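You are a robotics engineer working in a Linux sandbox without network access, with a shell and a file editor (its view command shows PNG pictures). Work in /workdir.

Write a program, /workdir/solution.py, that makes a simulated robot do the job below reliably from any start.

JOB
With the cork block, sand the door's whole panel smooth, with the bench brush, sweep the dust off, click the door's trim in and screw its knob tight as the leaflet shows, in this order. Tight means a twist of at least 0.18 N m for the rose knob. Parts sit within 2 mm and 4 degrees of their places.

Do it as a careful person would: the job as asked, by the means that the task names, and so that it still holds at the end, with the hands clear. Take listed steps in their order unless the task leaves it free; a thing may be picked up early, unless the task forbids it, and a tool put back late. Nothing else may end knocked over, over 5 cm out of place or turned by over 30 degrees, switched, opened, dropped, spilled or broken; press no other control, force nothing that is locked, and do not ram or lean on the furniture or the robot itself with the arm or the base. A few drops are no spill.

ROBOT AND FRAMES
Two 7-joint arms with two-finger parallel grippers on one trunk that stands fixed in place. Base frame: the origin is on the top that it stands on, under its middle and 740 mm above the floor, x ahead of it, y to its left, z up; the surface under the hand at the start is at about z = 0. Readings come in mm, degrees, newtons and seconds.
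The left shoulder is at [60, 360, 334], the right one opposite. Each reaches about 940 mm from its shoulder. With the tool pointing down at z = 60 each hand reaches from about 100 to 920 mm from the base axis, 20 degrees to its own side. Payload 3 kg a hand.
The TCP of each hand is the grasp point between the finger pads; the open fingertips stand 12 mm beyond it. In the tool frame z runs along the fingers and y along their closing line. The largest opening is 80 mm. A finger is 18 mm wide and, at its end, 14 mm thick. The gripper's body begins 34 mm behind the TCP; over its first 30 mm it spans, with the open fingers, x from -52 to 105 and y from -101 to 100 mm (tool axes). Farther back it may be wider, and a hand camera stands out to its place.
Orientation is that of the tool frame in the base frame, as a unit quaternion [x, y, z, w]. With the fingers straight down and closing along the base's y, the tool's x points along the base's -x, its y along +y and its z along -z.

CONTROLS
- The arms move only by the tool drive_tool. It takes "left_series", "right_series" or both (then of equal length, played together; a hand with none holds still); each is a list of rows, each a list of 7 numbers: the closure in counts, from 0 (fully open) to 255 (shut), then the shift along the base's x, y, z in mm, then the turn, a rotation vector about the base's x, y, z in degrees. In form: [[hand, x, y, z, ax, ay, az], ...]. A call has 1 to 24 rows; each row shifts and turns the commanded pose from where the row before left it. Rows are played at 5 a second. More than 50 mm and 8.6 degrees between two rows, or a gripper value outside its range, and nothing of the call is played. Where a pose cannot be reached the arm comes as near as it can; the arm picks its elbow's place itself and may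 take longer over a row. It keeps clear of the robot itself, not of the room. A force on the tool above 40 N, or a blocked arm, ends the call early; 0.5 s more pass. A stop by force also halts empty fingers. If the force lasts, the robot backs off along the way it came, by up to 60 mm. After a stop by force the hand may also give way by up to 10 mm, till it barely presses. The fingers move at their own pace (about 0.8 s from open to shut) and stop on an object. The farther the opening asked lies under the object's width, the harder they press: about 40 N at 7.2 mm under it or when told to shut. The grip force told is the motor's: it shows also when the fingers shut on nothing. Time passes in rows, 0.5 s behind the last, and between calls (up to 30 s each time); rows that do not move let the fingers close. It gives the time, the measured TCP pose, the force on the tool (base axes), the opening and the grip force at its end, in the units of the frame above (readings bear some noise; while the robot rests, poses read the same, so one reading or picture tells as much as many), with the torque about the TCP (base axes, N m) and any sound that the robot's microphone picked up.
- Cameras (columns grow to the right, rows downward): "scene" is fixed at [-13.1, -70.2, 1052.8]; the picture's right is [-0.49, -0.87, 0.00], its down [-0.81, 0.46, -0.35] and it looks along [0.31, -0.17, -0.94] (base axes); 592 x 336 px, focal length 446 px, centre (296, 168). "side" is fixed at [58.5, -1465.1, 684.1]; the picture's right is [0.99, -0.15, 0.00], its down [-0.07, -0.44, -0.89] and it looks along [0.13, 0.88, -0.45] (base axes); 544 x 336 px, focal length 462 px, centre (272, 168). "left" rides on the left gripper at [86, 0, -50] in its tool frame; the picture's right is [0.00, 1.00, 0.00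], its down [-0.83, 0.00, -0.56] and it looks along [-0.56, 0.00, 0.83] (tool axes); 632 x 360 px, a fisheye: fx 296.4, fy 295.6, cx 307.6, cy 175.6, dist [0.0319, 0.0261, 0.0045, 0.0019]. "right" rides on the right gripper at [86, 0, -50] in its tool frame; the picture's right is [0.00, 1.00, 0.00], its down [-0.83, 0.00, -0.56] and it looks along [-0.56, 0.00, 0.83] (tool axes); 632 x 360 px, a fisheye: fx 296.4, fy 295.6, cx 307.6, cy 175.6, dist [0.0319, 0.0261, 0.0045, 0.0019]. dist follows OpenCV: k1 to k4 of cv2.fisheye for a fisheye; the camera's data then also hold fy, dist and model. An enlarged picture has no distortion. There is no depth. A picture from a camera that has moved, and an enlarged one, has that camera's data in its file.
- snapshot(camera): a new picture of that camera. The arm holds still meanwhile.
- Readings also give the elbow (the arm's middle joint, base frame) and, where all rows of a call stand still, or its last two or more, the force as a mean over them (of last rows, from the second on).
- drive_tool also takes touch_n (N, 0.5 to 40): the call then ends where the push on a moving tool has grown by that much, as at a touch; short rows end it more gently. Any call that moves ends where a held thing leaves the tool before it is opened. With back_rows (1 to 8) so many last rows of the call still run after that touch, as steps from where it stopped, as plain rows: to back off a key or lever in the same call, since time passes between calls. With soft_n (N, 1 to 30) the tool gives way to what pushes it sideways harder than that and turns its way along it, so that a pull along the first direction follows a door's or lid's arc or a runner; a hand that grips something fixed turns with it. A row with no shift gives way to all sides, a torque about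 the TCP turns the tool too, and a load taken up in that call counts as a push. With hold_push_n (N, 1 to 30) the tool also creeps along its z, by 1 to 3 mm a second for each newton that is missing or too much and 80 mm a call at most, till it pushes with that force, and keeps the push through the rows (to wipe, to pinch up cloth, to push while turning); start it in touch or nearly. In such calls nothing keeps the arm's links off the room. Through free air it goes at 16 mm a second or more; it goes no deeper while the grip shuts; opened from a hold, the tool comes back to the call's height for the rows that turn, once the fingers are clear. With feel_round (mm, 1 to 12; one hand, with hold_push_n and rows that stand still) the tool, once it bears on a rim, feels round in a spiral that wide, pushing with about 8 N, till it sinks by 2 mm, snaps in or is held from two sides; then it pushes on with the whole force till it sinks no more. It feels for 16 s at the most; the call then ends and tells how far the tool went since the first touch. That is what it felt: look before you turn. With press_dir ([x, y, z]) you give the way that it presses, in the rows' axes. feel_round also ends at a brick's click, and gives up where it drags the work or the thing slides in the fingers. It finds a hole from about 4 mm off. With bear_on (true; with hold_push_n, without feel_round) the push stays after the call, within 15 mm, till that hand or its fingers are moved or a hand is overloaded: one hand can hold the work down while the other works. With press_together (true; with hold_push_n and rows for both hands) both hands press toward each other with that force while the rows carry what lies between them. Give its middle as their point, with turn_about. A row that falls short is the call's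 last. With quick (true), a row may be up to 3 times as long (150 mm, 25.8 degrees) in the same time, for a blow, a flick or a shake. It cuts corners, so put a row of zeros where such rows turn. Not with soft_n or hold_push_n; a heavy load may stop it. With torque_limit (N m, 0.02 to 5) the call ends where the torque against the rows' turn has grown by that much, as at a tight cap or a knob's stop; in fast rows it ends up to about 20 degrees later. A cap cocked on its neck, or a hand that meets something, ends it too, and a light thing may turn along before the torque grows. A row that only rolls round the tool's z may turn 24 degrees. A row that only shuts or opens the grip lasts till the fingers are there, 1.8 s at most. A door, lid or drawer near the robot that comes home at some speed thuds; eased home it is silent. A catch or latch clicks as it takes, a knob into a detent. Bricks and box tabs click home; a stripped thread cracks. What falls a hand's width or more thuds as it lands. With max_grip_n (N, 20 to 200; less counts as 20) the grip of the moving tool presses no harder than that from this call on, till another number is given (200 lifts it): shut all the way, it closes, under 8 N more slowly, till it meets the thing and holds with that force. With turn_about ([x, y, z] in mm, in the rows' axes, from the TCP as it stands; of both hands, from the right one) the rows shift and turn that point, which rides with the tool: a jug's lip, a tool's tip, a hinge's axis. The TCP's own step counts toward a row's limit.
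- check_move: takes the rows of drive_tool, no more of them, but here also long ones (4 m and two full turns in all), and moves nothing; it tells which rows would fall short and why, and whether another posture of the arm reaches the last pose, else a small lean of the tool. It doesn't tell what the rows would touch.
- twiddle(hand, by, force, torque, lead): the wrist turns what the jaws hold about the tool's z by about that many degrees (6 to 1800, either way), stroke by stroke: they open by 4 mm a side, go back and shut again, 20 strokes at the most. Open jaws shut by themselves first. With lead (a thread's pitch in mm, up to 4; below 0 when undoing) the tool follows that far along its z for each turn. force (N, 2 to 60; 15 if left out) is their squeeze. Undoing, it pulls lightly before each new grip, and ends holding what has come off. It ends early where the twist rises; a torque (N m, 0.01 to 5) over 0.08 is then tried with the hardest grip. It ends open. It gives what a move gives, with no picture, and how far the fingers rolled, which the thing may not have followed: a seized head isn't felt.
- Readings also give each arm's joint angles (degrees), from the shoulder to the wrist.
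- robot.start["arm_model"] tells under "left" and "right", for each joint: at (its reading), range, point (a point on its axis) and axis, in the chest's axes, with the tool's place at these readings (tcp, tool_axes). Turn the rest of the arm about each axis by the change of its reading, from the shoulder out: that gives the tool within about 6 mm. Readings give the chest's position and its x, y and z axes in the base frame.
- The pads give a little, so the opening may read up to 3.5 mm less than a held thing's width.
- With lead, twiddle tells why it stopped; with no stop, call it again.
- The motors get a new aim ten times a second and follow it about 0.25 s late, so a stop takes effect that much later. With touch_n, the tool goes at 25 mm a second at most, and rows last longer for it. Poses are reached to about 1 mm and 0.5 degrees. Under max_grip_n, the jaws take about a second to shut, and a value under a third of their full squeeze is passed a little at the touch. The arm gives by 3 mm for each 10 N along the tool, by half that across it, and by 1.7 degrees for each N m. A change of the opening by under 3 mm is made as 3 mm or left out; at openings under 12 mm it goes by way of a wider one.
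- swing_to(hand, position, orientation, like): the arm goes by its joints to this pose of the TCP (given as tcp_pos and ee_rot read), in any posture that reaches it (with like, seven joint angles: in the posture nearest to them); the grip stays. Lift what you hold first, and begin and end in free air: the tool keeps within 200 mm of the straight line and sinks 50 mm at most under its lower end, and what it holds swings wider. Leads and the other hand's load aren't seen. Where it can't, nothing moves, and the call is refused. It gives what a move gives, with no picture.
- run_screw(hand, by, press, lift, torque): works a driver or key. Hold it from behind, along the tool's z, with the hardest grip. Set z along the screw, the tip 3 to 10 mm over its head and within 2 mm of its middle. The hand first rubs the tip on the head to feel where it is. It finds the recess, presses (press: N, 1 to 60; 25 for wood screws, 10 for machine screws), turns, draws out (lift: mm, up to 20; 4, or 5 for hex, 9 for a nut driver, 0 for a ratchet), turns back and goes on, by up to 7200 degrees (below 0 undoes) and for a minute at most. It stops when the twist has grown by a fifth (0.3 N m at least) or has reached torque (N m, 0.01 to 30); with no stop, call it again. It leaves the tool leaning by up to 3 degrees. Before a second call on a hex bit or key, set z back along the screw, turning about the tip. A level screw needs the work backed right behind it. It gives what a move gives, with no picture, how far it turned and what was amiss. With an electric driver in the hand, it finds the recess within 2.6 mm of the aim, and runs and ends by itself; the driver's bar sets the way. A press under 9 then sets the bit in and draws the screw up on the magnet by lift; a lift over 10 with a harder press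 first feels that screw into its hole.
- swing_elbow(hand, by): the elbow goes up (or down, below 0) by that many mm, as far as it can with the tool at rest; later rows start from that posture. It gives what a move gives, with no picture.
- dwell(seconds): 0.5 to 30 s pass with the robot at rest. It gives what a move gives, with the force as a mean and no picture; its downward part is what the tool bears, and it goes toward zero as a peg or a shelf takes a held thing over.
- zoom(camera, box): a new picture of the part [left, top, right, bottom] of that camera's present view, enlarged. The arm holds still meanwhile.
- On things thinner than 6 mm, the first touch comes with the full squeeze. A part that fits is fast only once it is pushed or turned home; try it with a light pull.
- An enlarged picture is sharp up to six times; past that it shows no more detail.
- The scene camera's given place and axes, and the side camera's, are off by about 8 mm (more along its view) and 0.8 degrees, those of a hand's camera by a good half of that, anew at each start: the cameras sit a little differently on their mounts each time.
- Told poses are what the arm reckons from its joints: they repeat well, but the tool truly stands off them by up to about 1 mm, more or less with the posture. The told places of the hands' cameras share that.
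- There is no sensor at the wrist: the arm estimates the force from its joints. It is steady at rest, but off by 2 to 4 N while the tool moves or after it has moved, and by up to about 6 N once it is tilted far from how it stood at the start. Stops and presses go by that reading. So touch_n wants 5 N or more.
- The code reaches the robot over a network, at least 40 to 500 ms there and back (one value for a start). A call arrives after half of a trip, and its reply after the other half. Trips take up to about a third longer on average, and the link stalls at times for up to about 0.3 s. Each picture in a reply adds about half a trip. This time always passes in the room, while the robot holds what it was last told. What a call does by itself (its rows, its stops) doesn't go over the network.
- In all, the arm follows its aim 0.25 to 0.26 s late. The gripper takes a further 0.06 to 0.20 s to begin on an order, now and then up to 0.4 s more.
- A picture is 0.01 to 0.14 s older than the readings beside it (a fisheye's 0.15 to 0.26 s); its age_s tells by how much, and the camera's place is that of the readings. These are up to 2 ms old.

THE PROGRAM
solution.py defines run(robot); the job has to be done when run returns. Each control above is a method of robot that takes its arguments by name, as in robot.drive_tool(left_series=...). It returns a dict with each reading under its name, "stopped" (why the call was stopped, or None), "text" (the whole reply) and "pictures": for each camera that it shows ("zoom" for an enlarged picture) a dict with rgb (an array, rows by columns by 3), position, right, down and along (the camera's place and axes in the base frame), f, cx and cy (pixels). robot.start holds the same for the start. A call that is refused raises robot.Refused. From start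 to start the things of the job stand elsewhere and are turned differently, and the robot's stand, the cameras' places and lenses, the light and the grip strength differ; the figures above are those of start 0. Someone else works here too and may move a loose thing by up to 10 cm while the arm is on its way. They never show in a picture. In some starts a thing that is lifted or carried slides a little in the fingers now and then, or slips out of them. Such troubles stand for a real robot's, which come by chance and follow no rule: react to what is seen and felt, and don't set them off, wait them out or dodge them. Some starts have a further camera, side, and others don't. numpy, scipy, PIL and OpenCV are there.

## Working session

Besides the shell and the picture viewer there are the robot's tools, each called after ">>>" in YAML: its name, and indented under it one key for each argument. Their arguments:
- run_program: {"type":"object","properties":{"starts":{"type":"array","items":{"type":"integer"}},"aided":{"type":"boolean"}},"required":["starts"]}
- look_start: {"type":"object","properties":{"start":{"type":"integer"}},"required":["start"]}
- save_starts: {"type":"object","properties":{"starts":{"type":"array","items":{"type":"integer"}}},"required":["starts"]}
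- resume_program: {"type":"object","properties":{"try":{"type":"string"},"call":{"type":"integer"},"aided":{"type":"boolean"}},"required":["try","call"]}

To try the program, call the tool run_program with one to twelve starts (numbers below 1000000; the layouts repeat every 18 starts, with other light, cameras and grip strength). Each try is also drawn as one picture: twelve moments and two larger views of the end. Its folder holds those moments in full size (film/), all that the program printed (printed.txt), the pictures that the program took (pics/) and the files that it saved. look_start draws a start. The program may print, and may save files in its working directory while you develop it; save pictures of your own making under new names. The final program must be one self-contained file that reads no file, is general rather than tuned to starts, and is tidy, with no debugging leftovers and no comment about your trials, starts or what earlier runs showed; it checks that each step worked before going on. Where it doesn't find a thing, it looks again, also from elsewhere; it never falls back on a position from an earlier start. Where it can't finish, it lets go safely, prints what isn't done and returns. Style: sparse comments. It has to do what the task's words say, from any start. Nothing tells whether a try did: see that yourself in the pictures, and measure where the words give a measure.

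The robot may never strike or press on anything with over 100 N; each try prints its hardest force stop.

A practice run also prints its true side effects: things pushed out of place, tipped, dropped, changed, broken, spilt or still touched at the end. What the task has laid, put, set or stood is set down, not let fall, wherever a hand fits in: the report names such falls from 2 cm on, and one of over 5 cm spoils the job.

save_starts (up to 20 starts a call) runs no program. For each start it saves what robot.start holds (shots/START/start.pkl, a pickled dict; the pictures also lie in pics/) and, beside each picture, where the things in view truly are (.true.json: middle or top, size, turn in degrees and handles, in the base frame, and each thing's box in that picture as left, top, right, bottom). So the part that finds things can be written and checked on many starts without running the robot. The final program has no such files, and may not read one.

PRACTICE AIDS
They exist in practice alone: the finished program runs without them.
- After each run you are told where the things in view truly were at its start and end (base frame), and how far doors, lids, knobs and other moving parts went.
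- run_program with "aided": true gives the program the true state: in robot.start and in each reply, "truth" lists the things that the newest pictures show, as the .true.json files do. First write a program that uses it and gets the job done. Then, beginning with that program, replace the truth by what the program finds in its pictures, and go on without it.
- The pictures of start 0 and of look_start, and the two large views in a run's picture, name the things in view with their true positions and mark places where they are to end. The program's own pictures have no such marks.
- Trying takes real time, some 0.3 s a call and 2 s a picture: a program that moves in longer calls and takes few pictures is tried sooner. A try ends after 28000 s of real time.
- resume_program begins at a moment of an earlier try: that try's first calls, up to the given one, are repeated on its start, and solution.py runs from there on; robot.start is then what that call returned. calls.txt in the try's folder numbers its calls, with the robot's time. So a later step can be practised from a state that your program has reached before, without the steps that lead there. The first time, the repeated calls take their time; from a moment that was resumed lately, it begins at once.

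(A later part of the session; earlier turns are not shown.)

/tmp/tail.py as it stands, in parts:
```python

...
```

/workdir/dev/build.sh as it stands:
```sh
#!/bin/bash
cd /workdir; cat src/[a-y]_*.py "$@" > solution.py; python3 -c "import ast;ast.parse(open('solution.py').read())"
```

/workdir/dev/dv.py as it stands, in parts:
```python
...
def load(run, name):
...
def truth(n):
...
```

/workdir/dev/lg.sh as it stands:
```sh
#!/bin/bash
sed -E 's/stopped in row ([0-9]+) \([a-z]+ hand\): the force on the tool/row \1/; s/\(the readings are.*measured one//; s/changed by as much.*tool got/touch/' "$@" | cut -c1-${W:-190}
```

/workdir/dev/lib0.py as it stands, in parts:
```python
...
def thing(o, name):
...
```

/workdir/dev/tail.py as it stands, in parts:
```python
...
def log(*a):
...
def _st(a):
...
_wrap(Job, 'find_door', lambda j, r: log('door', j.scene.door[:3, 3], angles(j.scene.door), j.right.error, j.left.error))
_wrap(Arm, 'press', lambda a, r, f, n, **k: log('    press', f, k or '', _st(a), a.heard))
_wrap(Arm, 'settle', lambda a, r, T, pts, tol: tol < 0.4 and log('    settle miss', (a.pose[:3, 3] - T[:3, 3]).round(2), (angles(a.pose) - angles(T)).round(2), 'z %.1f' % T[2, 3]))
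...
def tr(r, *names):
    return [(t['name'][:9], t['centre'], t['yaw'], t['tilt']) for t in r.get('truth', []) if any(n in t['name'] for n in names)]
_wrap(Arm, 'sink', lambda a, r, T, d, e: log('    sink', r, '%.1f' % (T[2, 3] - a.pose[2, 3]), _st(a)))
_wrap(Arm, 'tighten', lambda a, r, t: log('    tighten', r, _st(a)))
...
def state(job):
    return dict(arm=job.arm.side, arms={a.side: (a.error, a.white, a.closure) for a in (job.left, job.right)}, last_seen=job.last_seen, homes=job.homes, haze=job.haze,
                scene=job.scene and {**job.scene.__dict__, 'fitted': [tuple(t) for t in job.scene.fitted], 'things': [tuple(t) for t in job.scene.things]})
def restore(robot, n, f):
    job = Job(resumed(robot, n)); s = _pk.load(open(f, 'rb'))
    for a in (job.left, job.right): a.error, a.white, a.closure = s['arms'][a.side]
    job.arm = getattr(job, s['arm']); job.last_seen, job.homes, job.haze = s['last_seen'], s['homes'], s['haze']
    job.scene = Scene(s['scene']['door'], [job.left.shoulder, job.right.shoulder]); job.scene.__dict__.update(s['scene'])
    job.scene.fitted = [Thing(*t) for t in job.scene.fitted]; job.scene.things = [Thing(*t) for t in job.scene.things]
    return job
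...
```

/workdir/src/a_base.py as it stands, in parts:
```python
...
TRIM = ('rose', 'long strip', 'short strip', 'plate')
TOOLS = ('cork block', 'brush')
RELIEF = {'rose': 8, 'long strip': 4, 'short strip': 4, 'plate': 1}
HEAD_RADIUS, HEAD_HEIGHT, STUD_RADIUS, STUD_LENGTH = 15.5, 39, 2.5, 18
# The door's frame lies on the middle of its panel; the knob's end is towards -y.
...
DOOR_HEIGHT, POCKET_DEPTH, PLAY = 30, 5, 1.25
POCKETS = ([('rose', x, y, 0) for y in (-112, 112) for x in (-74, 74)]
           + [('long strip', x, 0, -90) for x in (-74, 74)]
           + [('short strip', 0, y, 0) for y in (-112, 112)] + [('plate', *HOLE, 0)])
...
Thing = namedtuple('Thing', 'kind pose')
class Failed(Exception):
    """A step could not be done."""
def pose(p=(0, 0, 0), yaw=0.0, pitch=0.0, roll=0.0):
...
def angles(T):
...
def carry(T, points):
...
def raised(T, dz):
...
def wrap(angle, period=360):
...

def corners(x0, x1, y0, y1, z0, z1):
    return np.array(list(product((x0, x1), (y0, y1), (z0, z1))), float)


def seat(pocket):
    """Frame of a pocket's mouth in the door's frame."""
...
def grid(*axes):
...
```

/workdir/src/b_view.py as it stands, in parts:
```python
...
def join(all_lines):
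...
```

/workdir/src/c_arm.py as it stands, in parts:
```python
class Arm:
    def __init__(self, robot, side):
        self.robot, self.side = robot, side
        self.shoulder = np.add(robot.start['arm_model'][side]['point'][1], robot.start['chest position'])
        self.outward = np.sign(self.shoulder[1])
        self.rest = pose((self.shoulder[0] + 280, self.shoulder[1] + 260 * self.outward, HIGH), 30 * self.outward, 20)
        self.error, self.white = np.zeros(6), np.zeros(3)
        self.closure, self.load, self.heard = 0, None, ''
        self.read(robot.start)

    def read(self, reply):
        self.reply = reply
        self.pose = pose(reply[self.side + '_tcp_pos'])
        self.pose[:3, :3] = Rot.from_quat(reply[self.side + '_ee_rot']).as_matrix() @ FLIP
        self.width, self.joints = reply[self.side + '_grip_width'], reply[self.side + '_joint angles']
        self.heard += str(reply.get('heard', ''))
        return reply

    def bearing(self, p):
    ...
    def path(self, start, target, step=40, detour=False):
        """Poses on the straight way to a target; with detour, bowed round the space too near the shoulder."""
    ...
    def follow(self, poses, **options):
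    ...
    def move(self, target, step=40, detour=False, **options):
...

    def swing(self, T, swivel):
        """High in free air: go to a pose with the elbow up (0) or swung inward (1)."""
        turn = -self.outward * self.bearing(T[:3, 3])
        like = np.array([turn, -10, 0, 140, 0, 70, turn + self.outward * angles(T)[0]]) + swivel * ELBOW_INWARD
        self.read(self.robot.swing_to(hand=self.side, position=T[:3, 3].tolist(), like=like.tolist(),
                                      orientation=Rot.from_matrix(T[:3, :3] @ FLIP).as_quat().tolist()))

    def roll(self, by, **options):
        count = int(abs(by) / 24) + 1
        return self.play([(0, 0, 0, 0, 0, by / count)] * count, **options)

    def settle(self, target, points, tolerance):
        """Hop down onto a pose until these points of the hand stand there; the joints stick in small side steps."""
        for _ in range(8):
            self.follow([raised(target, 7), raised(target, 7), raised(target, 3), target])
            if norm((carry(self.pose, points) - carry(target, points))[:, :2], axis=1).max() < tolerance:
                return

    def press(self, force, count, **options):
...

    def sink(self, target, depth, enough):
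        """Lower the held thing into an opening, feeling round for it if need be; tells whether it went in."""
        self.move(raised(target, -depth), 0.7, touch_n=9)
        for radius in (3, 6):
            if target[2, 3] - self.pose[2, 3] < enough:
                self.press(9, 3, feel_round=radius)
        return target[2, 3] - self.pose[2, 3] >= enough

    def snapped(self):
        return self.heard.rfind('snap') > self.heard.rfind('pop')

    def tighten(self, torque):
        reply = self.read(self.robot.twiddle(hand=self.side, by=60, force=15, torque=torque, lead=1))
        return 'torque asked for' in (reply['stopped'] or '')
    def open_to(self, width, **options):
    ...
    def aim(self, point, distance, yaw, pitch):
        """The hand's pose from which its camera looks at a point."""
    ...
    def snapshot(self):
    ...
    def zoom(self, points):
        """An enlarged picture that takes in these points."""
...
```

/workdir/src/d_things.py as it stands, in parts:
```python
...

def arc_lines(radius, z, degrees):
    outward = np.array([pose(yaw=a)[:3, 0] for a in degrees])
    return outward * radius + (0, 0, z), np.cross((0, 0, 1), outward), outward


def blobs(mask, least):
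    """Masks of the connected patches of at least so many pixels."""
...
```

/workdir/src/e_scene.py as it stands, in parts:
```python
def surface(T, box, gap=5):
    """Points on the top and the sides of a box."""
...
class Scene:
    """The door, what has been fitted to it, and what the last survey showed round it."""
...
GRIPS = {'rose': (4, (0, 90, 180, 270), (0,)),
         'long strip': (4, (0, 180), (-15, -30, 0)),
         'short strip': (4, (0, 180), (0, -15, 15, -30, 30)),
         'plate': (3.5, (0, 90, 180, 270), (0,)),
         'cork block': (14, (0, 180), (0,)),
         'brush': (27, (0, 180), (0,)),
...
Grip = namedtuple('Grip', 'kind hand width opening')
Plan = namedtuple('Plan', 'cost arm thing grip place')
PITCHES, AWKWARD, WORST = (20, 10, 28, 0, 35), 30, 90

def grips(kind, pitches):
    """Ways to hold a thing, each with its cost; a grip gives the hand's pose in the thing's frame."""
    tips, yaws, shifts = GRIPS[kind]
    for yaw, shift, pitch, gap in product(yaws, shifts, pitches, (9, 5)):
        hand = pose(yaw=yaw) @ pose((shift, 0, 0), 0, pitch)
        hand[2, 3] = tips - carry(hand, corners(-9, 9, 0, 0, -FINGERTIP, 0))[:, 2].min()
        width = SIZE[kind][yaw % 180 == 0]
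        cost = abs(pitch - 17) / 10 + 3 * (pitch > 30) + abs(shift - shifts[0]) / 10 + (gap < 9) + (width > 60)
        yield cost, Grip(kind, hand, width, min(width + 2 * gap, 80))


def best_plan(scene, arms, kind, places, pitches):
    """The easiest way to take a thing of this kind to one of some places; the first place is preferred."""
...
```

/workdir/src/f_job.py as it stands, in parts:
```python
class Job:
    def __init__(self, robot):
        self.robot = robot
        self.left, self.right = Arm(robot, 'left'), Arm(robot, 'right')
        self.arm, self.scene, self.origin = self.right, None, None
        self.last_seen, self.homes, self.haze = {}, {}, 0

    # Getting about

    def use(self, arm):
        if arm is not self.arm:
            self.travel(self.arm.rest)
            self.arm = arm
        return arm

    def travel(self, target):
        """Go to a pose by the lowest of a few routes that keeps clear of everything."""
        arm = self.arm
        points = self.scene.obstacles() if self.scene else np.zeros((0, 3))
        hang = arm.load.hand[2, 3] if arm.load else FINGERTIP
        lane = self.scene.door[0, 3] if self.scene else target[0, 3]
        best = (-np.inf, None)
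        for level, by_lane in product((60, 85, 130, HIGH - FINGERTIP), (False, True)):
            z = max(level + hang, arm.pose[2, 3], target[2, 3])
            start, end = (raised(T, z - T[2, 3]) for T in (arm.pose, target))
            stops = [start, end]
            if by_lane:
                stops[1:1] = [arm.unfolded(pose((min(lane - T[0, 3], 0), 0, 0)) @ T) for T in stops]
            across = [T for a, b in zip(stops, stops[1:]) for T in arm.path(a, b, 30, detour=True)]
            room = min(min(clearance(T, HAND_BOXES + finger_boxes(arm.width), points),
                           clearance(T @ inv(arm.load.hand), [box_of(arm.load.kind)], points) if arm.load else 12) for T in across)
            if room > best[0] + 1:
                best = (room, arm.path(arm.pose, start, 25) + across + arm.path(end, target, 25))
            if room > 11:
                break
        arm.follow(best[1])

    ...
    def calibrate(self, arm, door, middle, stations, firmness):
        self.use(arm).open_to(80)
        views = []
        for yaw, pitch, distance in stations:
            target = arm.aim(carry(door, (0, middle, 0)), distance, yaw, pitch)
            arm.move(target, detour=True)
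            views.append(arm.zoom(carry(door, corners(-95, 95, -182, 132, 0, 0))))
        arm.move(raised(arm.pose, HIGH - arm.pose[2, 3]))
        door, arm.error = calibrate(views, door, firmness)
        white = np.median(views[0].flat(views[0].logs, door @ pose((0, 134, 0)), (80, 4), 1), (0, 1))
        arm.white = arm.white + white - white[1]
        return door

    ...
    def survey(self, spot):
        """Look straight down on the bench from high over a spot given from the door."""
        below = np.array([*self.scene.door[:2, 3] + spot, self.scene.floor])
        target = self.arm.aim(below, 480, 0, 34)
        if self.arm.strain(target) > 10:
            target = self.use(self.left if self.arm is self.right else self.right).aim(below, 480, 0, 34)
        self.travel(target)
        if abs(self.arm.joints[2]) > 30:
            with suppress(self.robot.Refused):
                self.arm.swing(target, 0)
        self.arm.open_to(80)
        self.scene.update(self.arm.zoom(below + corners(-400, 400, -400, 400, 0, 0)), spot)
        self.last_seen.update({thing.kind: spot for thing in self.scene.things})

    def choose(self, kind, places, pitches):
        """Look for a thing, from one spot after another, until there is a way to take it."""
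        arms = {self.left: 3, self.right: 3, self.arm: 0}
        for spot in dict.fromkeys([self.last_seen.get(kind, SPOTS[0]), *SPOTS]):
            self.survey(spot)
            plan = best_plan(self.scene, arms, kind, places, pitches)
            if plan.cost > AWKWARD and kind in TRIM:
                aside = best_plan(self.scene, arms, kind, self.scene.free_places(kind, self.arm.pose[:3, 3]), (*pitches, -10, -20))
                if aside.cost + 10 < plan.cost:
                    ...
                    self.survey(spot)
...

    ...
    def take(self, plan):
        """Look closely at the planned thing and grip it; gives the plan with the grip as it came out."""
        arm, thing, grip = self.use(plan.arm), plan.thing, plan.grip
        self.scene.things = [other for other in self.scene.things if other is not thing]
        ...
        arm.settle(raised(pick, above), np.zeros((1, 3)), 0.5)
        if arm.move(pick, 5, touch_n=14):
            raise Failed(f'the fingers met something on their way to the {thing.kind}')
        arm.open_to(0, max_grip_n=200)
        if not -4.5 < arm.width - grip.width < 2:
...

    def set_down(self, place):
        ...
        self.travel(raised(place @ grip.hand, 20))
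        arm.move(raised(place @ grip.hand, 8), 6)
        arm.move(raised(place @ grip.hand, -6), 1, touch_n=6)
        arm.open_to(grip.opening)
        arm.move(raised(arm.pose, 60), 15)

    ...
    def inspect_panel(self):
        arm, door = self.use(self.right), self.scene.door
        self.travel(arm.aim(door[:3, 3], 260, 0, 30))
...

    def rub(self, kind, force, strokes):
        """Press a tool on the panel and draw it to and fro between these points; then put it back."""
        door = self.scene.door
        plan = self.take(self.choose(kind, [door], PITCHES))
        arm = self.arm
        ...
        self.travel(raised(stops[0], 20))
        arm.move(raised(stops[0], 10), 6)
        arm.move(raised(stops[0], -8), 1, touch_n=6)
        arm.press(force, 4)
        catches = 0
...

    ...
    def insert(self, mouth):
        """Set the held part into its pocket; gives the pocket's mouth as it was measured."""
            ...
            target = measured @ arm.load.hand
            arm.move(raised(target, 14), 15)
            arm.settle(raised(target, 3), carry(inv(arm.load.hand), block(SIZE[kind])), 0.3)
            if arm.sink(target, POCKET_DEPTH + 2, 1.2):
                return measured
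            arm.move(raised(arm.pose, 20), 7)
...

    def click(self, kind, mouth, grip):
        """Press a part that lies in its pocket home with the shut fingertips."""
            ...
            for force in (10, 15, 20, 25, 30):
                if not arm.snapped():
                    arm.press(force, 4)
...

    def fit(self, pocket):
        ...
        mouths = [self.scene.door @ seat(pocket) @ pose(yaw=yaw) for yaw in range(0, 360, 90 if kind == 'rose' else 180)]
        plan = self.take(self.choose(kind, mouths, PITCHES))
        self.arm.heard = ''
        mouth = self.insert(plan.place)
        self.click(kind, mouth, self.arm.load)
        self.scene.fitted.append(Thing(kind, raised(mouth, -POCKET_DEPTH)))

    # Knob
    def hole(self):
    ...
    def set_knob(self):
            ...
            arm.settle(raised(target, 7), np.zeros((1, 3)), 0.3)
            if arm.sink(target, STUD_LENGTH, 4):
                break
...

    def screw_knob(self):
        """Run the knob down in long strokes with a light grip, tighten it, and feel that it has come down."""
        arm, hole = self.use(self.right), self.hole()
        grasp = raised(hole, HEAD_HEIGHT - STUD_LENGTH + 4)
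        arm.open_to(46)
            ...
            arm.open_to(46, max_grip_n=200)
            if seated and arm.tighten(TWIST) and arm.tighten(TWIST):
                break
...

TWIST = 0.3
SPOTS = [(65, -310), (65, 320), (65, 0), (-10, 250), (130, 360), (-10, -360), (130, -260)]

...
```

View /workdir/runs/021_start0/film/08_475s.png

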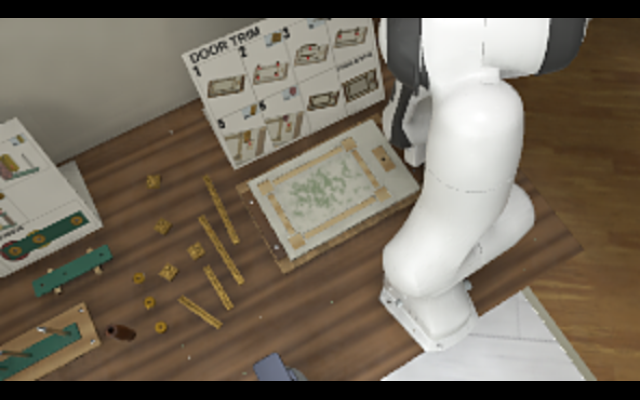

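```bash
cd /workdir; cp -r src /tmp/src_before_ctx; python3 - <<'E'
import re
def sub(f, a, b, n=1):
    s=open(f).read(); assert s.count(a)>=1, (f,a); open(f,'w').write(s.replace(a,b) if n==0 else s.replace(a,b,n))
A,C,D,E_,F=['src/'+x for x in ('a_base.py','c_arm.py','d_things.py','e_scene.py','f_job.py')]
sub(A,"HEAD_RADIUS, HEAD_HEIGHT, STUD_RADIUS, STUD_LENGTH = 15.5, 39, 2.5, 18","HEAD_RADIUS, HEAD_HEIGHT, STUD_LENGTH, TWIST = 15.5, 39, 18, 0.3")
sub(F,"TWIST = 0.3\n","")
sub(D,'''def arc_lines(radius, z, degrees):
    outward = np.array([pose(yaw=a)[:3, 0] for a in degrees])
    return outward * radius + (0, 0, z), np.cross((0, 0, 1), outward), outward


''','')
sub(C,"def __init__(self, robot, side):\n        self.robot, self.side = robot, side","def __init__(self, robot, side, sounds):\n        self.robot, self.side, self.sounds = robot, side, sounds")
sub(C,"self.closure, self.load, self.heard = 0, None, ''","self.closure, self.load = 0, None")
sub(C,"        self.heard += str(reply.get('heard', ''))\n","        self.sounds.append(str(reply.get('heard', '')))\n")
sub(C,'''    def snapped(self):
        return self.heard.rfind('snap') > self.heard.rfind('pop')

''','')
sub(C,'''    def swing(self, T, swivel):''','''    def creep(self, poses):
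        if self.follow(poses, touch_n=14):
            raise Failed('the hand met something')

    def swing(self, T, swivel):''')
sub(C,'''    def roll(self, by''','''    def straighten(self, T):
        if abs(self.joints[2]) > 30:
            with suppress(self.robot.Refused):
                self.swing(T, 0)

    def roll(self, by''')
sub(C,'''        for _ in range(8):
            self.follow([raised(target, 7), raised(target, 7), raised(target, 3), target])
            if norm((carry(self.pose, points) - carry(target, points))[:, :2], axis=1).max() < tolerance:
                return
''','''        for hop in range(8):
            self.creep([raised(target, 7), raised(target, 7), raised(target, 3), target])
            miss = norm((carry(self.pose, points) - carry(target, points))[:, :2], axis=1).max()
            if miss < tolerance + 0.04 * hop:
                return
        if miss > 2:
            raise Failed('the arm does not reach its place')
''')
sub(C,"def sink(self, target, depth, enough):","def sink(self, target, depth, enough, radii):")
sub(C,"for radius in (3, 6):","for radius in radii:")
sub(E_,"PITCHES, AWKWARD, WORST = (20, 10, 28, 0, 35), 30, 90","PITCHES, AWKWARD, WORST = (20, 10, 28, 0), 30, 90")
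sub(E_,"cost = abs(pitch - 17) / 10 + 3 * (pitch > 30) + abs","cost = abs(pitch - 17) / 10 + abs")
sub(F,'''        self.robot = robot
        self.left, self.right = Arm(robot, 'left'), Arm(robot, 'right')''','''        self.robot, self.sounds = robot, []
        self.left, self.right = Arm(robot, 'left', self.sounds), Arm(robot, 'right', self.sounds)''')
sub(F,"self.last_seen, self.homes, self.haze = {}, {}, 0","self.last_seen, self.homes, self.haze = {}, {}, 0\n        self.mishap, self.pressed = None, False")
sub(F,'''            self.travel(self.arm.rest)
            self.arm = arm''','''            self.travel(self.arm.rest)
            self.arm.straighten(self.arm.rest)
            self.arm = arm''')
sub(F,'''        if abs(self.arm.joints[2]) > 30:
            with suppress(self.robot.Refused):
                self.arm.swing(target, 0)
''','''        self.arm.straighten(target)
''')
sub(F,'''        arm = self.arm
        if arm.load:
            arm.move(raised(arm.pose, 30), 10)''','''        arm = self.arm
        if self.scene:
            self.mishap = min(SPOTS[:3], key=lambda spot: norm(self.scene.door[:2, 3] + spot - arm.pose[:2, 3]))
        if arm.load:
            arm.move(raised(arm.pose, 30), 10)''')
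sub(F,'''        for spot in dict.fromkeys([self.last_seen.get(kind, SPOTS[0]), *SPOTS]):''','''        spots, self.mishap = [self.mishap, self.last_seen.get(kind), *SPOTS], None
        for spot in dict.fromkeys(filter(None, spots)):''')
sub(F,'''        if arm.move(pick, 5, touch_n=14):
            raise Failed(f'the fingers met something on their way to the {thing.kind}')
''','''        arm.creep(arm.path(arm.pose, pick, 5))
''')
sub(F,'''            arm.move(raised(target, 14), 15)
            arm.settle(raised(target, 3)''','''            arm.creep(arm.path(arm.pose, raised(target, 14), 15))
            arm.settle(raised(target, 3)''')
sub(F,'''            if arm.sink(target, POCKET_DEPTH + 2, 1.2):
                return measured''','''            if arm.sink(target, POCKET_DEPTH + 2, 1.2, [3]):
                return measured''')
sub(F,"arm.sink(target, STUD_LENGTH, 4)","arm.sink(target, STUD_LENGTH, 4, [3, 6])")
sub(F,'''        arm = self.arm
        arm.open_to(grip.width + 10)
        arm.move(raised(arm.pose, 28), 10)
        arm.open_to(0)
''','''        arm = self.arm
        arm.open_to(0)
''')
sub(F,'''    def click(self, kind, mouth, grip):''','''    def snapped(self):
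        heard = ' '.join(self.sounds)
        return heard.rfind('snap') > heard.rfind('pop')

    def click(self, kind, mouth, grip):''')
sub(F,"arm.snapped()","self.snapped()",0)
sub(F,'''        plan = self.take(self.choose(kind, mouths, PITCHES))
        self.arm.heard = ''
        mouth = self.insert(plan.place)
        self.click(kind, mouth, self.arm.load)
        self.scene.fitted.append(Thing(kind, raised(mouth, -POCKET_DEPTH)))
''','''        plan = self.choose(kind, mouths, PITCHES)
        arm, mouth, grip = self.use(plan.arm), plan.place, plan.grip
        if not self.pressed and any(coincide(plan.thing.pose, other) for other in mouths):
            self.travel(raised(mouth @ grip.hand, 25))
        else:
            self.pressed = False
            self.take(plan)
            self.sounds.clear()
            mouth, grip = self.insert(mouth), arm.load
            arm.open_to(grip.width + 10)
            arm.move(raised(arm.pose, 28), 10)
        self.pressed = True
        self.click(kind, mouth, grip)
        self.pressed = False
        self.sounds.clear()
        self.scene.fitted.append(Thing(kind, raised(mouth, -POCKET_DEPTH)))
''')
sub(A,'''def corners(''','''def coincide(A, B):
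    return norm(A[:2, 3] - B[:2, 3]) < 5 and abs(angles(inv(A) @ B)[0]) < 10


def corners(''')
sub(F,"if seated and arm.tighten(TWIST) and arm.tighten(TWIST):","if seated and arm.tighten(TWIST):")
T='dev/tail.py'
sub(T,"_st(a), a.heard))","_st(a), ''.join(a.sounds)))")
sub(T,"lambda a, r, T, d, e: log('    sink'","lambda a, r, T, d, e, rr: log('    sink'")
sub(T,"haze=job.haze,","haze=job.haze, mishap=job.mishap, pressed=job.pressed,")
sub(T,"s['last_seen'], s['homes'], s['haze']","s['last_seen'], s['homes'], s['haze']; job.mishap, job.pressed = s.get('mishap'), s.get('pressed', False)")
E
cat > dev/plan.py <<'E'
exec(open('/workdir/dev/dv.py').read())
import time
NAMES={'corner rose':'rose','long beading strip':'long strip','short beading strip':'short strip','leaf backplate':'plate','cork block':'cork block','bench brush':'brush','rose knob':'knob','knob holder':'holder'}
class R: start=pickle.load(open('shots/0/start.pkl','rb'))
arms=[Arm(R,'left',[]),Arm(R,'right',[])]
def scene(n):
    sc=Scene(pose((335,-284,30)),[a.shoulder for a in arms])
    for t in truth(n):
        k=NAMES.get(t['name'])
        if k and not any(th.kind==k and norm(th.pose[:2,3]-t['centre'][:2])<3 for th in sc.things):
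            yaw=t['yaw']+90*(t['size'][1]>t['size'][0])
            sc.things.append(Thing(k,pose((*t['centre'][:2],t['foot_top_z'][0]),wrap(yaw,90 if k=='rose' else 180))))
        if t['name']=='door leaflet':
            p=grid([0],np.arange(-210,211,5),np.arange(0,266,12)); p[:,0]=-96+0.51*p[:,2]
            sc.leaflets[0]=carry(pose((*t['centre'][:2],0),t['yaw']+90),p)
    p=grid([0],np.arange(190,500,5),np.arange(0,266,12)); p[:,0]=518+0.51*p[:,2]; sc.leaflets[1]=p
    sc.clutter=np.concatenate([surface(pose((260,235,0)),(-15,15,-15,15,0,110))]+[surface(pose((x,165,0)),(-11,11,-11,11,0,14)) for x in (245,305,365)])
    return sc
for n in (range(18) if __name__=="__main__" else []):
    sc=scene(n); out=[]; t0=time.time(); cur=arms[1]
    jobs=[(k,[sc.door]) for k in TOOLS]+[(p[0],[sc.door@seat(p)@pose(yaw=a) for a in range(0,360,90 if p[0]=='rose' else 180)]) for p in POCKETS]+[('knob',[sc.door@pose((0,-163,6),a) for a in range(0,360,30)])]
    for kind,places in jobs:
        p=best_plan(sc,{arms[0]:3,arms[1]:3,cur:0},kind,places,PITCHES)
        if not p.arm: out.append(kind[:2]+' NONE'); continue
        cur=p.arm
        out.append('%s%s %.0f/%.0f%s'%(kind[:2],p.arm.side[0].upper(),p.cost,angles(p.grip.hand)[1],'' if p.place is places[0] else '*'))
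        if kind in TRIM:
            sc.things=[t for t in sc.things if t is not p.thing]; sc.fitted.append(Thing(kind,raised(p.place,-5)))
    print(n,' '.join(out),'%.1f'%(time.time()-t0))
E
python3 dev/plan.py
```

```text
0 coR 2/20 brR 2/20 roR 6/28 roR 1/20 roR 2/20 roR 4/20 loL 8/10 loL 10/0 shR 4/20 shR 2/20 plR 2/20 knR 2/20 1.7
1 coR 6/20 brR 2/20 roR 6/28 roR 3/20 roL 5/20 roL 4/28 loL 3/0 loL 5/10 shR 5/20 shR 2/20 plR 4/20 knR 2/20 1.8
2 coR 4/10 brR 2/20 roR 7/28 roR 2/20 roR 1/20 roR 2/20 loL 6/0 loL 7/10 shR 5/20 shR 3/20 plR 11/10 knR 2/20 2.0
3 coR 16/28 brR 2/20 roR 15/28* roR 4/10 roR 3/20 ro NONE loL 6/0 loL 5/10 shR 4/20 shR 3/20 plR 2/20 knR 2/20 2.5
4 coR 36/10 brR 2/20 roR 7/28 roR 1/20 roR 4/28 roR 4/10 loL 7/0 loL 11/0 shR 5/20 shR 3/10 plR 2/20 knR 1/20 2.2
5 coR 27/20 brR 2/20 roR 7/28 roR 3/20 roR 2/20 roL 6/0 loL 6/0 loL 4/10 shR 5/20 shR 3/20 plR 2/20 knR 2/20 1.7
6 coR 7/10 brR 1/20 roR 7/28 roR 1/10 roR 1/20 roR 3/20 loL 7/0 loL 20/10 shR 6/20 shR 3/20 plR 2/10 knR 2/20 1.9
7 coR 1/20 brR 2/20 roR 6/28 roR 2/20 roR 1/20 roR 2/10 loL 12/0 loL 15/10 shR 5/20 shR 3/20 plR 4/20 knR 2/20 1.9
8 coR 8/20 brR 2/20 roR 6/28 roR 2/20 roR 2/20 roR 4/10 loL 6/0 loL 9/0 shR 5/20 shR 3/20 plR 6/10 knR 3/10 1.9
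9 coR 2/20 brR 26/28 roR 7/28 roR 2/20 roR 2/20 roR 4/28 loL 7/0 loL 4/10 shR 5/20 shR 2/20 plR 1/20 knR 2/20 1.6
10 coR 4/10 brR 2/20 roR 6/28 roR 2/10 roR 2/20 roR 2/20 loL 7/10 loL 3/10 shR 5/20 shR 3/20 plR 2/20 knR 2/20 1.5
11 coR 11/20 brR 2/20 roR 6/28 roR 2/20 roR 2/20 roR 3/10 loL 6/0 loL 3/10 shR 5/20 shR 3/20 plR 4/20 knR 2/20 1.4
12 coR 5/28 brR 2/20 roR 9/28 roR 1/20 roR 3/28 roR 9/20 loL 7/0 loL 3/10 shR 5/20 shR 9/28 plR 4/10 knR 10/20* 2.2
13 coR 2/20 brR 2/20 roR 7/28 roR 2/20 roR 1/20 roR 3/10 loL 6/0 loL 3/10 shR 5/20 shR 3/20 plR 1/20 knR 3/10 1.5
14 coR 3/28 brR 1/20 roR 7/28 roR 2/20 roR 2/20 roR 13/10 loL 7/0 loL 13/10 shR 5/20 shR 3/20 plR 2/20 knR 2/20 1.7
15 coR 1/20 brR 2/20 roR 6/28 roR 1/20 roR 2/20 roR 8/28 loL 7/0 loL 9/10 shR 5/20 shR 3/20 plR 4/20 knR 2/20 2.0
16 coR 7/20 brR 2/20 roR 7/28 roR 2/20 roR 2/20 roR 4/0 loL 6/0 loL 11/10 shR 5/20 shR 3/20 plR 9/28 knR 3/20 2.0
17 coR 11/20 brR 2/20 roR 14/28* roR 1/20 roL 5/20 roR 27/28 loL 7/0 loL 5/10 shR 5/20 shR 4/20 plR 4/20 knR 2/10 2.0
```

```bash
cd /workdir; dev/build.sh dev/tail.py; python3 -m pyflakes solution.py 2>/dev/null | head
```

```text
(no output)
```

>>> run_program:
  starts: [21,35]

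```text
start 21: the program ran to its end; ended at 1013 s after 526 calls; force stops 1, the hardest at 40 N; side effects: none; picture: runs/027_start21/film.png
truly, at the start (base frame, mm): cork block middle [208.0, -550.0, 20.0], turned -24.0 degrees; rough door paint middle [335.0, -284.0, 31.0], turned -90.0 degrees; bench brush middle [245.0, -667.0, 25.0], turned 16.0 degrees; door dust middle [335.0, -284.0, 31.0], turned -90.0 degrees; leaf backplate middle [365.0, -677.0, 6.0], turned -83.0 degrees; corner rose middle [391.0, 91.0, 10.0], turned -95.0 degrees; corner rose middle [383.0, 40.0, 10.0], turned -104.0 degrees; corner rose middle [527.0, -6.0, 10.0], turned -82.0 degrees; corner rose middle [439.0, 38.0, 10.0], turned -60.0 degrees; long beading strip middle [325.0, -73.0, 8.0], turned 2.0 degrees; long beading strip middle [377.0, -12.0, 8.0], turned -3.0 degrees; short beading strip middle [210.0, -5.0, 8.0], turned -112.0 degrees; short beading strip middle [294.0, 79.0, 8.0], turned -56.0 degrees; rose knob middle [514.0, -568.0, 33.0], turned -92.0 degrees; door leaflet middle [575.0, -255.0, 133.0], turned -87.0 degrees; knob holder middle [514.0, -568.0, 13.0], turned -92.0 degrees
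truly, at the end (base frame, mm): cork block middle [209.0, -551.0, 20.0], turned -24.0 degrees; rough door paint middle [335.0, -284.0, 31.0], turned -90.0 degrees; bench brush middle [245.0, -667.0, 25.0], turned 16.0 degrees; door dust middle [335.0, -284.0, 31.0], turned -90.0 degrees; leaf backplate middle [335.0, -447.0, 30.0], turned -90.0 degrees; corner rose middle [261.0, -172.0, 35.0], turned -90.0 degrees; corner rose middle [409.0, -396.0, 35.0], turned -90.0 degrees; corner rose middle [409.0, -172.0, 35.0], turned -90.0 degrees; corner rose middle [261.0, -396.0, 35.0], turned -90.0 degrees; long beading strip middle [409.0, -284.0, 33.0], turned -90.0 degrees; long beading strip middle [261.0, -284.0, 33.0], turned -90.0 degrees; short beading strip middle [335.0, -396.0, 33.0], turned -90.0 degrees; short beading strip middle [335.0, -172.0, 33.0], turned -90.0 degrees; rose knob middle [335.0, -447.0, 43.0], turned -112.0 degrees; knob holder middle [514.0, -568.0, 13.0], turned -92.0 degrees; roller frame middle [325.0, 400.0, 74.0], turned -90.0 degrees
Trouble: the plate slipped out of the fingers
The job is done.

start 35: the program ran to its end; ended at 877 s after 456 calls; force stops 0; side effects: none; picture: runs/027_start35/film.png
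truly, at the start (base frame, mm): cork block middle [384.0, -557.0, 20.0], turned 1.0 degrees; rough door paint middle [335.0, -284.0, 31.0], turned -90.0 degrees; bench brush middle [278.0, -671.0, 25.0], turned 9.0 degrees; door dust middle [335.0, -284.0, 31.0], turned -90.0 degrees; leaf backplate middle [521.0, -631.0, 6.0], turned -102.0 degrees; corner rose middle [385.0, 106.0, 10.0], turned -99.0 degrees; corner rose middle [388.0, 55.0, 10.0], turned -80.0 degrees; corner rose middle [537.0, 116.0, 10.0], turned -67.0 degrees; corner rose middle [554.0, 30.0, 10.0], turned -110.0 degrees; long beading strip middle [322.0, -74.0, 8.0], turned 4.0 degrees; long beading strip middle [281.0, -18.0, 8.0], turned -2.0 degrees; short beading strip middle [264.0, 56.0, 8.0], turned -92.0 degrees; short beading strip middle [264.0, 116.0, 8.0], turned -97.0 degrees; rose knob middle [546.0, -531.0, 33.0], turned -122.0 degrees; door leaflet middle [608.0, -221.0, 133.0], turned -88.0 degrees; knob holder middle [546.0, -531.0, 13.0], turned -122.0 degrees
truly, at the end (base frame, mm): cork block middle [385.0, -559.0, 20.0], turned 1.0 degrees; rough door paint middle [335.0, -284.0, 31.0], turned -90.0 degrees; bench brush middle [279.0, -672.0, 25.0], turned 9.0 degrees; door dust middle [335.0, -284.0, 31.0], turned -90.0 degrees; leaf backplate middle [521.0, -631.0, 6.0], turned -102.0 degrees; corner rose middle [261.0, -396.0, 35.0], turned 180.0 degrees; corner rose middle [409.0, -396.0, 35.0], turned -90.0 degrees; corner rose middle [261.0, -172.0, 35.0], turned -90.0 degrees; corner rose middle [409.0, -172.0, 35.0], turned -90.0 degrees; long beading strip middle [322.0, -74.0, 8.0], turned 4.0 degrees; long beading strip middle [282.0, -22.0, 8.0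], turned -3.0 degrees; short beading strip middle [264.0, 56.0, 8.0], turned -92.0 degrees; short beading strip middle [264.0, 116.0, 8.0], turned -97.0 degrees; rose knob middle [546.0, -531.0, 33.0], turned -122.0 degrees; wooden core middle [265.0, 580.0, 50.0], turned 0.0 degrees; roller frame middle [325.0, 400.0, 74.0], turned -90.0 degrees
Trouble: the arm does not reach its place
Trouble: the arm does not reach its place
Trouble: the arm does not reach its place
Trouble: the arm does not reach its place
Trouble: the arm does not reach its place
Trouble: the arm does not reach its place
Not done: clicking in a long strip; clicking in a long strip; clicking in a short strip; clicking in a short strip; clicking in a plate; setting the knob in; screwing the knob tight
```

```bash
cd /workdir; W=175 dev/lg.sh runs/027_start35/log.txt | grep -v -E "^    press|note|heard" | awk '/long strip/{f=1} f' | head -24; echo; W=175 dev/lg.sh runs/027_start21/log.txt | grep -v -E "^    press|note|heard" | grep -E "==|plan|TROUBLE|sink|STOP|sight|tighten|set down" | cut -c1-150
```

```text
== call 237 t461 (('long strip', -74, 0, -90),)
plan long strip left cost 7 at [282. -19.  -0.] -3 grip [-15.   0.  17.] [ 0. 10.] 32 to [ 261. -284.] -90
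  took, close-up shift [-0.3  0.5  0. ] l t497 p[266.5 -17.7  42. ] a[-2.2 10.   0.2] F[0 2 2] w13.0 q[-49 -48 115 139  75  55   6]
   SHORT [ 283. -269.   78.] [-90.  10.  -0.] l t502 p[ 281.9 -238.6   78. ] a[-79.    9.8   0.1] F[-2  2  2] w13.0 q[-93 -42 161  97  14  53 -17]
    sight part [ 0.07 -0.09  0.49] [0.11 0.09 0.06] mouth [-0.09 -0.28 -0.05] [ 0.1   0.01 -0.01]
TROUBLE Failed('the arm does not reach its place') l t510 p[ 281.8 -238.4   78. ] a[-79.    9.8   0.1] F[-2  2  2] w13.0 q[-93 -42 161  97  14  53 -17]
   SHORT [ 282. -238.  108.] [-79.  10.   0.] l t511 p[ 281.8 -238.4   78. ] a[-79.    9.8   0.1] F[-2  2  2] w13.0 q[-93 -42 161  97  14  53 -17]
  set down l t521 p[266.3 -17.3  77.5] a[-2.3  9.8  0. ] F[-2  1  2] w32.1 q[-66 -22 130 144  47  36  22]
== call 273 t524 (('long strip', -74, 0, -90),)
    swing l t536 p[340.1 620.3 359.9] a[30.  19.9  0.1] F[-2  0  1] w42.0 q[-52 -18  10 131  -2  86 -12]
plan long strip left cost 4 at [281. -17.  -0.] -3 grip [-15.   0.  17.] [ 0. 10.] 32 to [ 261. -284.] -90
  took, close-up shift [ 0.4 -1.8  0. ] l t564 p[266.8 -18.7  42.4] a[-2.5 10.1 -0.1] F[-3  2  2] w13.0 q[-50 -48 116 139  74  54   6]
   SHORT [ 283. -269.   77.] [-90.  10.  -0.] l t569 p[ 281.8 -238.1   76.4] a[-79.    9.6  -0.2] F[0 2 2] w13.0 q[-93 -42 160  97  15  53 -18]
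    sight part [-0.11 -0.05  0.59] [ 0.2  -0.13 -0.02] mouth [-0.33 -0.25  0.11] [-0.02  0.01 -0.  ]
TROUBLE Failed('the arm does not reach its place') l t577 p[ 281.9 -238.3   76.9] a[-79.    9.7  -0.1] F[0 2 4] w13.0 q[-93 -42 160  97  15  53 -18]
   SHORT [ 282. -238.  107.] [-79.  10.  -0.] l t578 p[ 281.7 -238.1   78. ] a[-79.    9.7  -0.1] F[0 0 3] w13.0 q[-93 -42 160  97  15  53 -18]
  set down l t588 p[267.  -18.6  77.4] a[-2.5 10.4 -0.1] F[-2  2  1] w32.1 q[-66 -22 130 143  47  37  21]
== call 309 t591 (('long strip', -74, 0, -90),)
    swing l t604 p[339.8 620.  359.7] a[30.1 20.   0. ] F[-3  0  3] w42.0 q[-52 -18  10 131  -1  86 -12]
plan long strip left cost 4 at [282. -18.  -0.] -3 grip [-15.   0.  17.] [ 0. 10.] 32 to [ 261. -284.] -90
  took, close-up shift [-0.1 -1.8  0. ] l t633 p[266.5 -19.6  42.6] a[-2.2  9.9  0.3] F[-2  2  3] w13.0 q[-50 -47 116 139  74  54   7]
   SHORT [ 283. -269.   77.] [-90.  10.  -0.] l t637 p[ 280.9 -237.    76.6] a[-79.1   9.9  -0.1] F[0 2 4] w13.0 q[-93 -42 161  98  14  53 -18]
    sight part [ 0.33 -0.    0.1 ] [0.13 0.29 0.05] mouth [-0.33  0.01  0.21] [0.13 0.   0.01]
TROUBLE Failed('the arm does not reach its place') l t645 p[ 280.9 -236.9   76.5] a[-79.    9.9  -0.1] F[0 2 4] w13.0 q[-93 -42 161  98  14  53 -18]

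== call 0 t0 g
== call 33 t52 sand
plan cork block right cost 16 at [ 203. -550.   -0.] -26 grip [ 0.  0. 29.] [ 0. 28.] 72 to [ 335. -284.] -0
  set down r t139 p[ 208.4 -550.7   88. ] a[-22.7  27.5   0.2] F[2 0 0] w72.4 q[-30  -4 -17 167 -18  44  -9]
== call 77 t144 sweep
plan brush right cost 2 at [ 248. -668.   -0.] 15 grip [ 0.  0. 41.] [ 0. 20.] 54 to [ 335. -284.] -0
  set down r t203 p[ 242.8 -666.7  100.5] a[15.9 19.9 -0.1] F[ 3 -1 -2] w54.6 q[-24   2 -31 158 -35  32 -40]
== call 106 t209 (('rose', -74, -112, 0),)
plan rose right cost 8 at [437.  38.  -0.] 30 grip [ 0.  0. 19.] [ 0. 28.] 48 to [ 261. -396.] -0
    sight part [0.22 0.21 0.84] [-0.26 -0.06 -0.09] mouth [0.35 0.03 0.  ] [ 0.12  0.   -0.  ]
    sink True 2.8 r t251 p[ 260.2 -395.8   45.2] a[ 0.2 27.9 -0.1] F[0 0 2] w29.0 q[ -5   4  -3 171  -7  33  -2]
== call 135 t261 (('rose', 74, -112, 0),)
plan rose right cost 3 at [384.  38.  -0.] -15 grip [ 0.  0. 18.] [90. 20.] 48 to [ 409. -396.] -0
    sight part [-0.2  -0.09  1.  ] [ 0.01 -0.08  0.04] mouth [0.07 0.21 0.11] [0.01 0.   0.  ]
    sink True 3.0 r t301 p[ 408.9 -395.5   44.7] a[90.1 19.9  0.4] F[ 0 -1  5] w29.0 q[-10  12   4 156 -67  22 -32]
== call 163 t311 (('rose', -74, 112, 0),)
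plan rose right cost 2 at [392.  90.  -0.] -5 grip [ 0.  0. 18.] [90. 20.] 48 to [ 261. -172.] -0
    sight part [-0.29  0.08  0.5 ] [-0.03 -0.14 -0.09] mouth [-0.18  0.18 -0.02] [-0.05  0.   -0.  ]
    sink True 3.2 r t356 p[ 261.2 -170.6   44.7] a[90.1 20.2  0.3] F[1 0 1] w29.0 q[ 18   8  24 164 -40  29  -9]
   STOP row 4 passed its limit at 40 N  r t363 p[ 260.3 -175.1   59.8] a[89.8 19.7 -0. ] F[ 0 -2  0] w0.0 q[ 18   3  26 166 -34  29 -14]
== call 194 t365 (('rose', 74, 112, 0),)
  set down l t408 p[409.6  46.   77.1] a[-90.1 -20.    0. ] F[ 0  0 -1] w48.0 q[-10  24  45 150   2   2 -61]
plan rose right cost 2 at [412.  47.  -0.] 1 grip [ 0.  0. 18.] [ 0. 20.] 48 to [ 409. -172.] -0
    sight part [0.03 0.26 0.66] [-0.32  0.19 -0.03] mouth [ 0.32  0.25 -0.04] [ 0.02 -0.    0.  ]
    sink True 2.9 r t468 p[ 409.8 -171.7   44.7] a[ 0.3 19.8  0.2] F[3 0 2] w29.0 q[  4  20  20 143   3  36  22]
== call 251 t478 (('long strip', -74, 0, -90),)
plan long strip left cost 6 at [375. -12.  -0.] -3 grip [-15.   0.  16.] [0. 0.] 32 to [ 261. -284.] -90
    sight part [0.67 0.09 1.29] [ 0.06 -0.11 -0.07] mouth [ 0.38 -0.36  0.42] [-0.   -0.    0.01]
    sink True 2.5 l t535 p[ 260.4 -268.8   42.6] a[-89.9   0.    0. ] F[ 0 -1  0] w13.2 q[ 42  50  33  98 -38  44   5]
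== call 289 t548 (('long strip', 74, 0, -90),)
plan long strip left cost 4 at [326. -73.  -0.] 2 grip [-15.   0.  17.] [ 0. 10.] 24 to [ 409. -284.] -90
    sight part [-0.1   0.21  0.43] [ 0.3   0.34 -0.09] mouth [ 0.23 -0.17  0.18] [ 0.11  0.   -0.  ]
    sink True 3.2 l t597 p[ 408.4 -268.9   43.9] a[-90.2   9.5   0.1] F[1 2 8] w13.2 q[ 47  60  23  70 -28  63 -15]
== call 327 t610 (('short strip', 0, -112, 0),)
plan short strip right cost 5 at [208.  -2.  -0.] -22 grip [ 0.  0. 18.] [ 0. 20.] 32 to [ 335. -396.] -0
    sight part [-0.24  0.17  0.37] [-0.02  0.59 -0.11] mouth [0.23 0.09 0.27] [ 0.02 -0.01 -0.  ]
    sink True 3.6 r t664 p[ 335.1 -395.9   44.6] a[ 0.  19.3  0. ] F[ 2 -1  2] w13.0 q[-36   9  26 163 -15  29   5]
== call 363 t675 (('short strip', 0, 112, 0),)
plan short strip right cost 2 at [294.  80.  -0.] 35 grip [ 0.  0. 18.] [ 0. 20.] 32 to [ 335. -172.] -0
    sight part [-0.42  0.2   0.23] [-0.12  0.5  -0.07] mouth [-0.   -0.08 -0.01] [ 0.03 -0.   -0.  ]
    sink True 3.0 r t731 p[ 334.9 -171.9   44.7] a[ 0.1 19.7 -0.3] F[0 2 2] w13.0 q[ 27  12   5 155  18  31  15]
== call 402 t741 (('plate', 0, -163, 0),)
plan plate right cost 2 at [ 365. -676.   -0.] 7 grip [ 0.  0. 18.] [ 0. 20.] 46 to [ 335. -447.] -0
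   STOP stopped in row 6 (right hand): the held thing left the tool; the commanded pose is now the measured one r t767 p[ 350.9 -564.3   77.9] a[ 4.2 
TROUBLE Failed('the plate slipped out of the fingers') r t767 p[ 350.9 -564.3   77.9] a[ 4.2 19.8 -0.1] F[2 0 0] w0.0 q[  6  10 -36 153  -9  36 -26]
== call 418 t769 (('plate', 0, -163, 0),)
plan plate right cost 2 at [ 359. -612.   -0.] 6 grip [ 0.  0. 18.] [ 0. 20.] 46 to [ 335. -447.] -0
    sight part [0.45 0.24 0.85] [0.1  0.04 0.05] mouth [ 0.46 -0.03  0.  ] [ 0.01  0.   -0.  ]
    sink True 2.4 r t802 p[ 335.  -447.1   44.9] a[-0.1 20.1  0.2] F[1 1 2] w27.1 q[ 14  10 -27 162   0  29 -14]
== call 445 t812 set_knob
plan knob right cost 2 at [ 513. -567.    8.] 0 grip [ 0.  0. 43.] [-60.  20.] 49 to [ 335. -447.] 0
    sink True 11.9 r t851 p[ 335.  -447.4   67.9] a[-59.9  20.1   0.1] F[-1 -1 -2] w29.7 q[  9   3 -29 164  28  32  14]
== call 466 t854 screw_knob
   STOP stopped in row 6 (right hand): the torque grew by the amount asked; the commanded pose is now the measured one r t928 p[ 334.9 -446.9   61.1] 
    tighten False r t936 p[ 334.8 -446.9   60.9] a[-101.1   -0.    -0.3] F[ 1  2 -1] w47.1 q[ 84  40 -76 166  86  39  28]
   STOP stopped in row 6 (right hand): the torque grew by the amount asked; the commanded pose is now the measured one r t960 p[ 335.6 -447.2   61. ] 
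    tighten False r t978 p[ 335.3 -448.    60.6] a[-82.6  -0.6  -0.1] F[ 1  1 -1] w46.9 q[ 69  16 -67 168  69  16  17]
   STOP stopped in row 2 (right hand): the torque grew by the amount asked; the commanded pose is now the measured one r t983 p[ 334.7 -447.6   60.3] 
   STOP the twist at the wrist rose to the torque asked for r t996 p[ 334.3 -447.5   59.9] a[57.9 -0.4  0. ] F[ 2  1 -1] w47.1 q[  35    5  -41  172  
    tighten True r t996 p[ 334.3 -447.5   59.9] a[57.9 -0.4  0. ] F[ 2  1 -1] w47.1 q[  35    5  -41  172   42    6 -105]
== call 525 t1009 <lambda>
```

```bash
cd /workdir; python3 - <<'E'
def sub(f, a, b, n=1):
    s=open(f).read(); assert s.count(a)>=1, (f,a); open(f,'w').write(s.replace(a,b) if n==0 else s.replace(a,b,n))
A,C,D,E_,F=['src/'+x for x in ('a_base.py','c_arm.py','d_things.py','e_scene.py','f_job.py')]
sub(C,'''    def straighten(self, T):''','''    def face(self, p):
        """From rest, turn about the shoulder towards a point; on a straight way the elbow would roll over."""
        by = self.bearing(p) - self.bearing(self.rest[:3, 3])
        self.swing(pose(self.shoulder, by) @ pose(-self.shoulder) @ self.rest, 0)

    def straighten(self, T):''')
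sub(F,'''    def use(self, arm):
        if arm is not self.arm:
            self.travel(self.arm.rest)
            self.arm.straighten(self.arm.rest)
            self.arm = arm
''','''    def use(self, arm, towards):
        if arm is not self.arm:
            self.travel(self.arm.rest)
            self.arm.straighten(self.arm.rest)
            self.arm = arm
            arm.face(towards)
''')
sub(F,"self.use(arm).open_to(80)","self.use(arm, door[:3, 3]).open_to(80)")
sub(F,"self.use(self.left if self.arm is self.right else self.right).aim","self.use(self.other(), below).aim")
sub(F,"self.use(plan.arm), plan.thing, plan.grip","self.use(plan.arm, plan.thing.pose[:3, 3]), plan.thing, plan.grip")
sub(F,"arm, door = self.use(self.right), self.scene.door","door = self.scene.door\n        arm = self.use(self.right, door[:3, 3])")
sub(F,"self.use(plan.arm), plan.place, plan.grip","self.use(plan.arm, plan.thing.pose[:3, 3]), plan.place, plan.grip")
sub(F,"        arm, hole = self.use(self.right), self.hole()\n","        hole = self.hole()\n        arm = self.use(self.right, hole[:3, 3])\n")
sub(F,'''    def use(self''','''    def other(self):
        return self.left if self.arm is self.right else self.right

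    def use(self''')
sub(F,'''        arm.move(raised(place @ grip.hand, 8), 6)
        arm.move(raised(place @ grip.hand, -6), 1, touch_n=6)
''','''        arm.move(raised(place @ grip.hand, -6), 1.5, touch_n=6)
''')
sub(F,'''        arm.move(raised(stops[0], 10), 6)
        arm.move(raised(stops[0], -8), 1, touch_n=6)
''','''        arm.move(raised(stops[0], -8), 1.5, touch_n=6)
''')
E
cat > dev/exp4.py <<'E'

def look(job, p, d, tag):
    arm = job.arm
    job.travel(arm.aim(np.array(p, float), d, 0, 34)); arm.open_to(80)
    v = arm.zoom(np.array(p) + corners(-100, 100, -100, 100, 0, 0))
    log(tag, tr(arm.robot.snapshot(camera=arm.side), 'strip', 'brush', 'knob'))

def hand_over(job, shift, tips, width):
    giver, taker = job.right, job.left
    grip = giver.load
    hand = pose((400, 0, 260), 0, 0, 45)
    job.travel(pose((400, 0, 260)))
    giver.move(hand)
    log('giver', _st(giver))
    T = hand @ pose((shift, 0, 0)) @ pose(tips) @ pose(roll=-90)
    taker.open_to(width + 30)
    taker.face(np.array([400, 200, 0]))
    taker.move(T @ pose((0, 0, 90)))
    log('taker', _st(taker))
    taker.creep(taker.path(taker.pose, T, 5))
    log('taker', _st(taker), T[:3, 3], _st(giver))
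    taker.open_to(0)
    log('taker', _st(taker), _st(giver))
    giver.read(taker.reply)
    giver.open_to(grip.width + 24)
    giver.move(hand @ pose((0, 0, 90)), 15)
    log('giver', _st(giver), tr(giver.robot.snapshot(camera='right'), 'strip', 'brush'))
    giver.move(giver.rest, detour=True)
    taker.move(pose(T[:3, 3]))
    job.arm = taker

def run(robot):
    job = restore(robot, 21, '/workdir/runs/027_start21/state_033.pkl')
    door = job.scene.door
    GRIPS['short strip'] = (4, (0,), (-35,))
    job.take(job.choose('short strip', [door], (0,)))
    hand_over(job, 70, (0, 5, -10), 16)
    job.left.load = Grip('short strip', pose((35, 0, 15)), job.left.width, 34)
    job.set_down(door @ pose(yaw=-90))
    job.use(job.right, door[:3, 3])
    look(job, door[:3, 3], 260, 'strip')
    GRIPS['brush'] = (27, (0,), (-35,))
    job.take(job.choose('brush', [door], (0,)))
    hand_over(job, 70, (0, 6, -14), 50)
    job.left.load = Grip('brush', pose((35, 0, 24)), job.left.width, 68)
    job.set_down(pose((430, 120, 0), -70) if 0 else door @ pose((45, 0, 0), -90))
    job.use(job.right, door[:3, 3])
    look(job, door[:3, 3], 260, 'brush')
    job.take(job.choose('knob', [door], (20,)))
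    job.travel(door @ pose((-40, -60, 20)) @ job.arm.load.hand)
    job.arm.open_to(60)
    look(job, door[:3, 3], 260, 'knob')
    look(job, door[:3, 3], 450, 'knob')
E
dev/build.sh dev/tail.py dev/exp4.py
```

```text
(no output)
```

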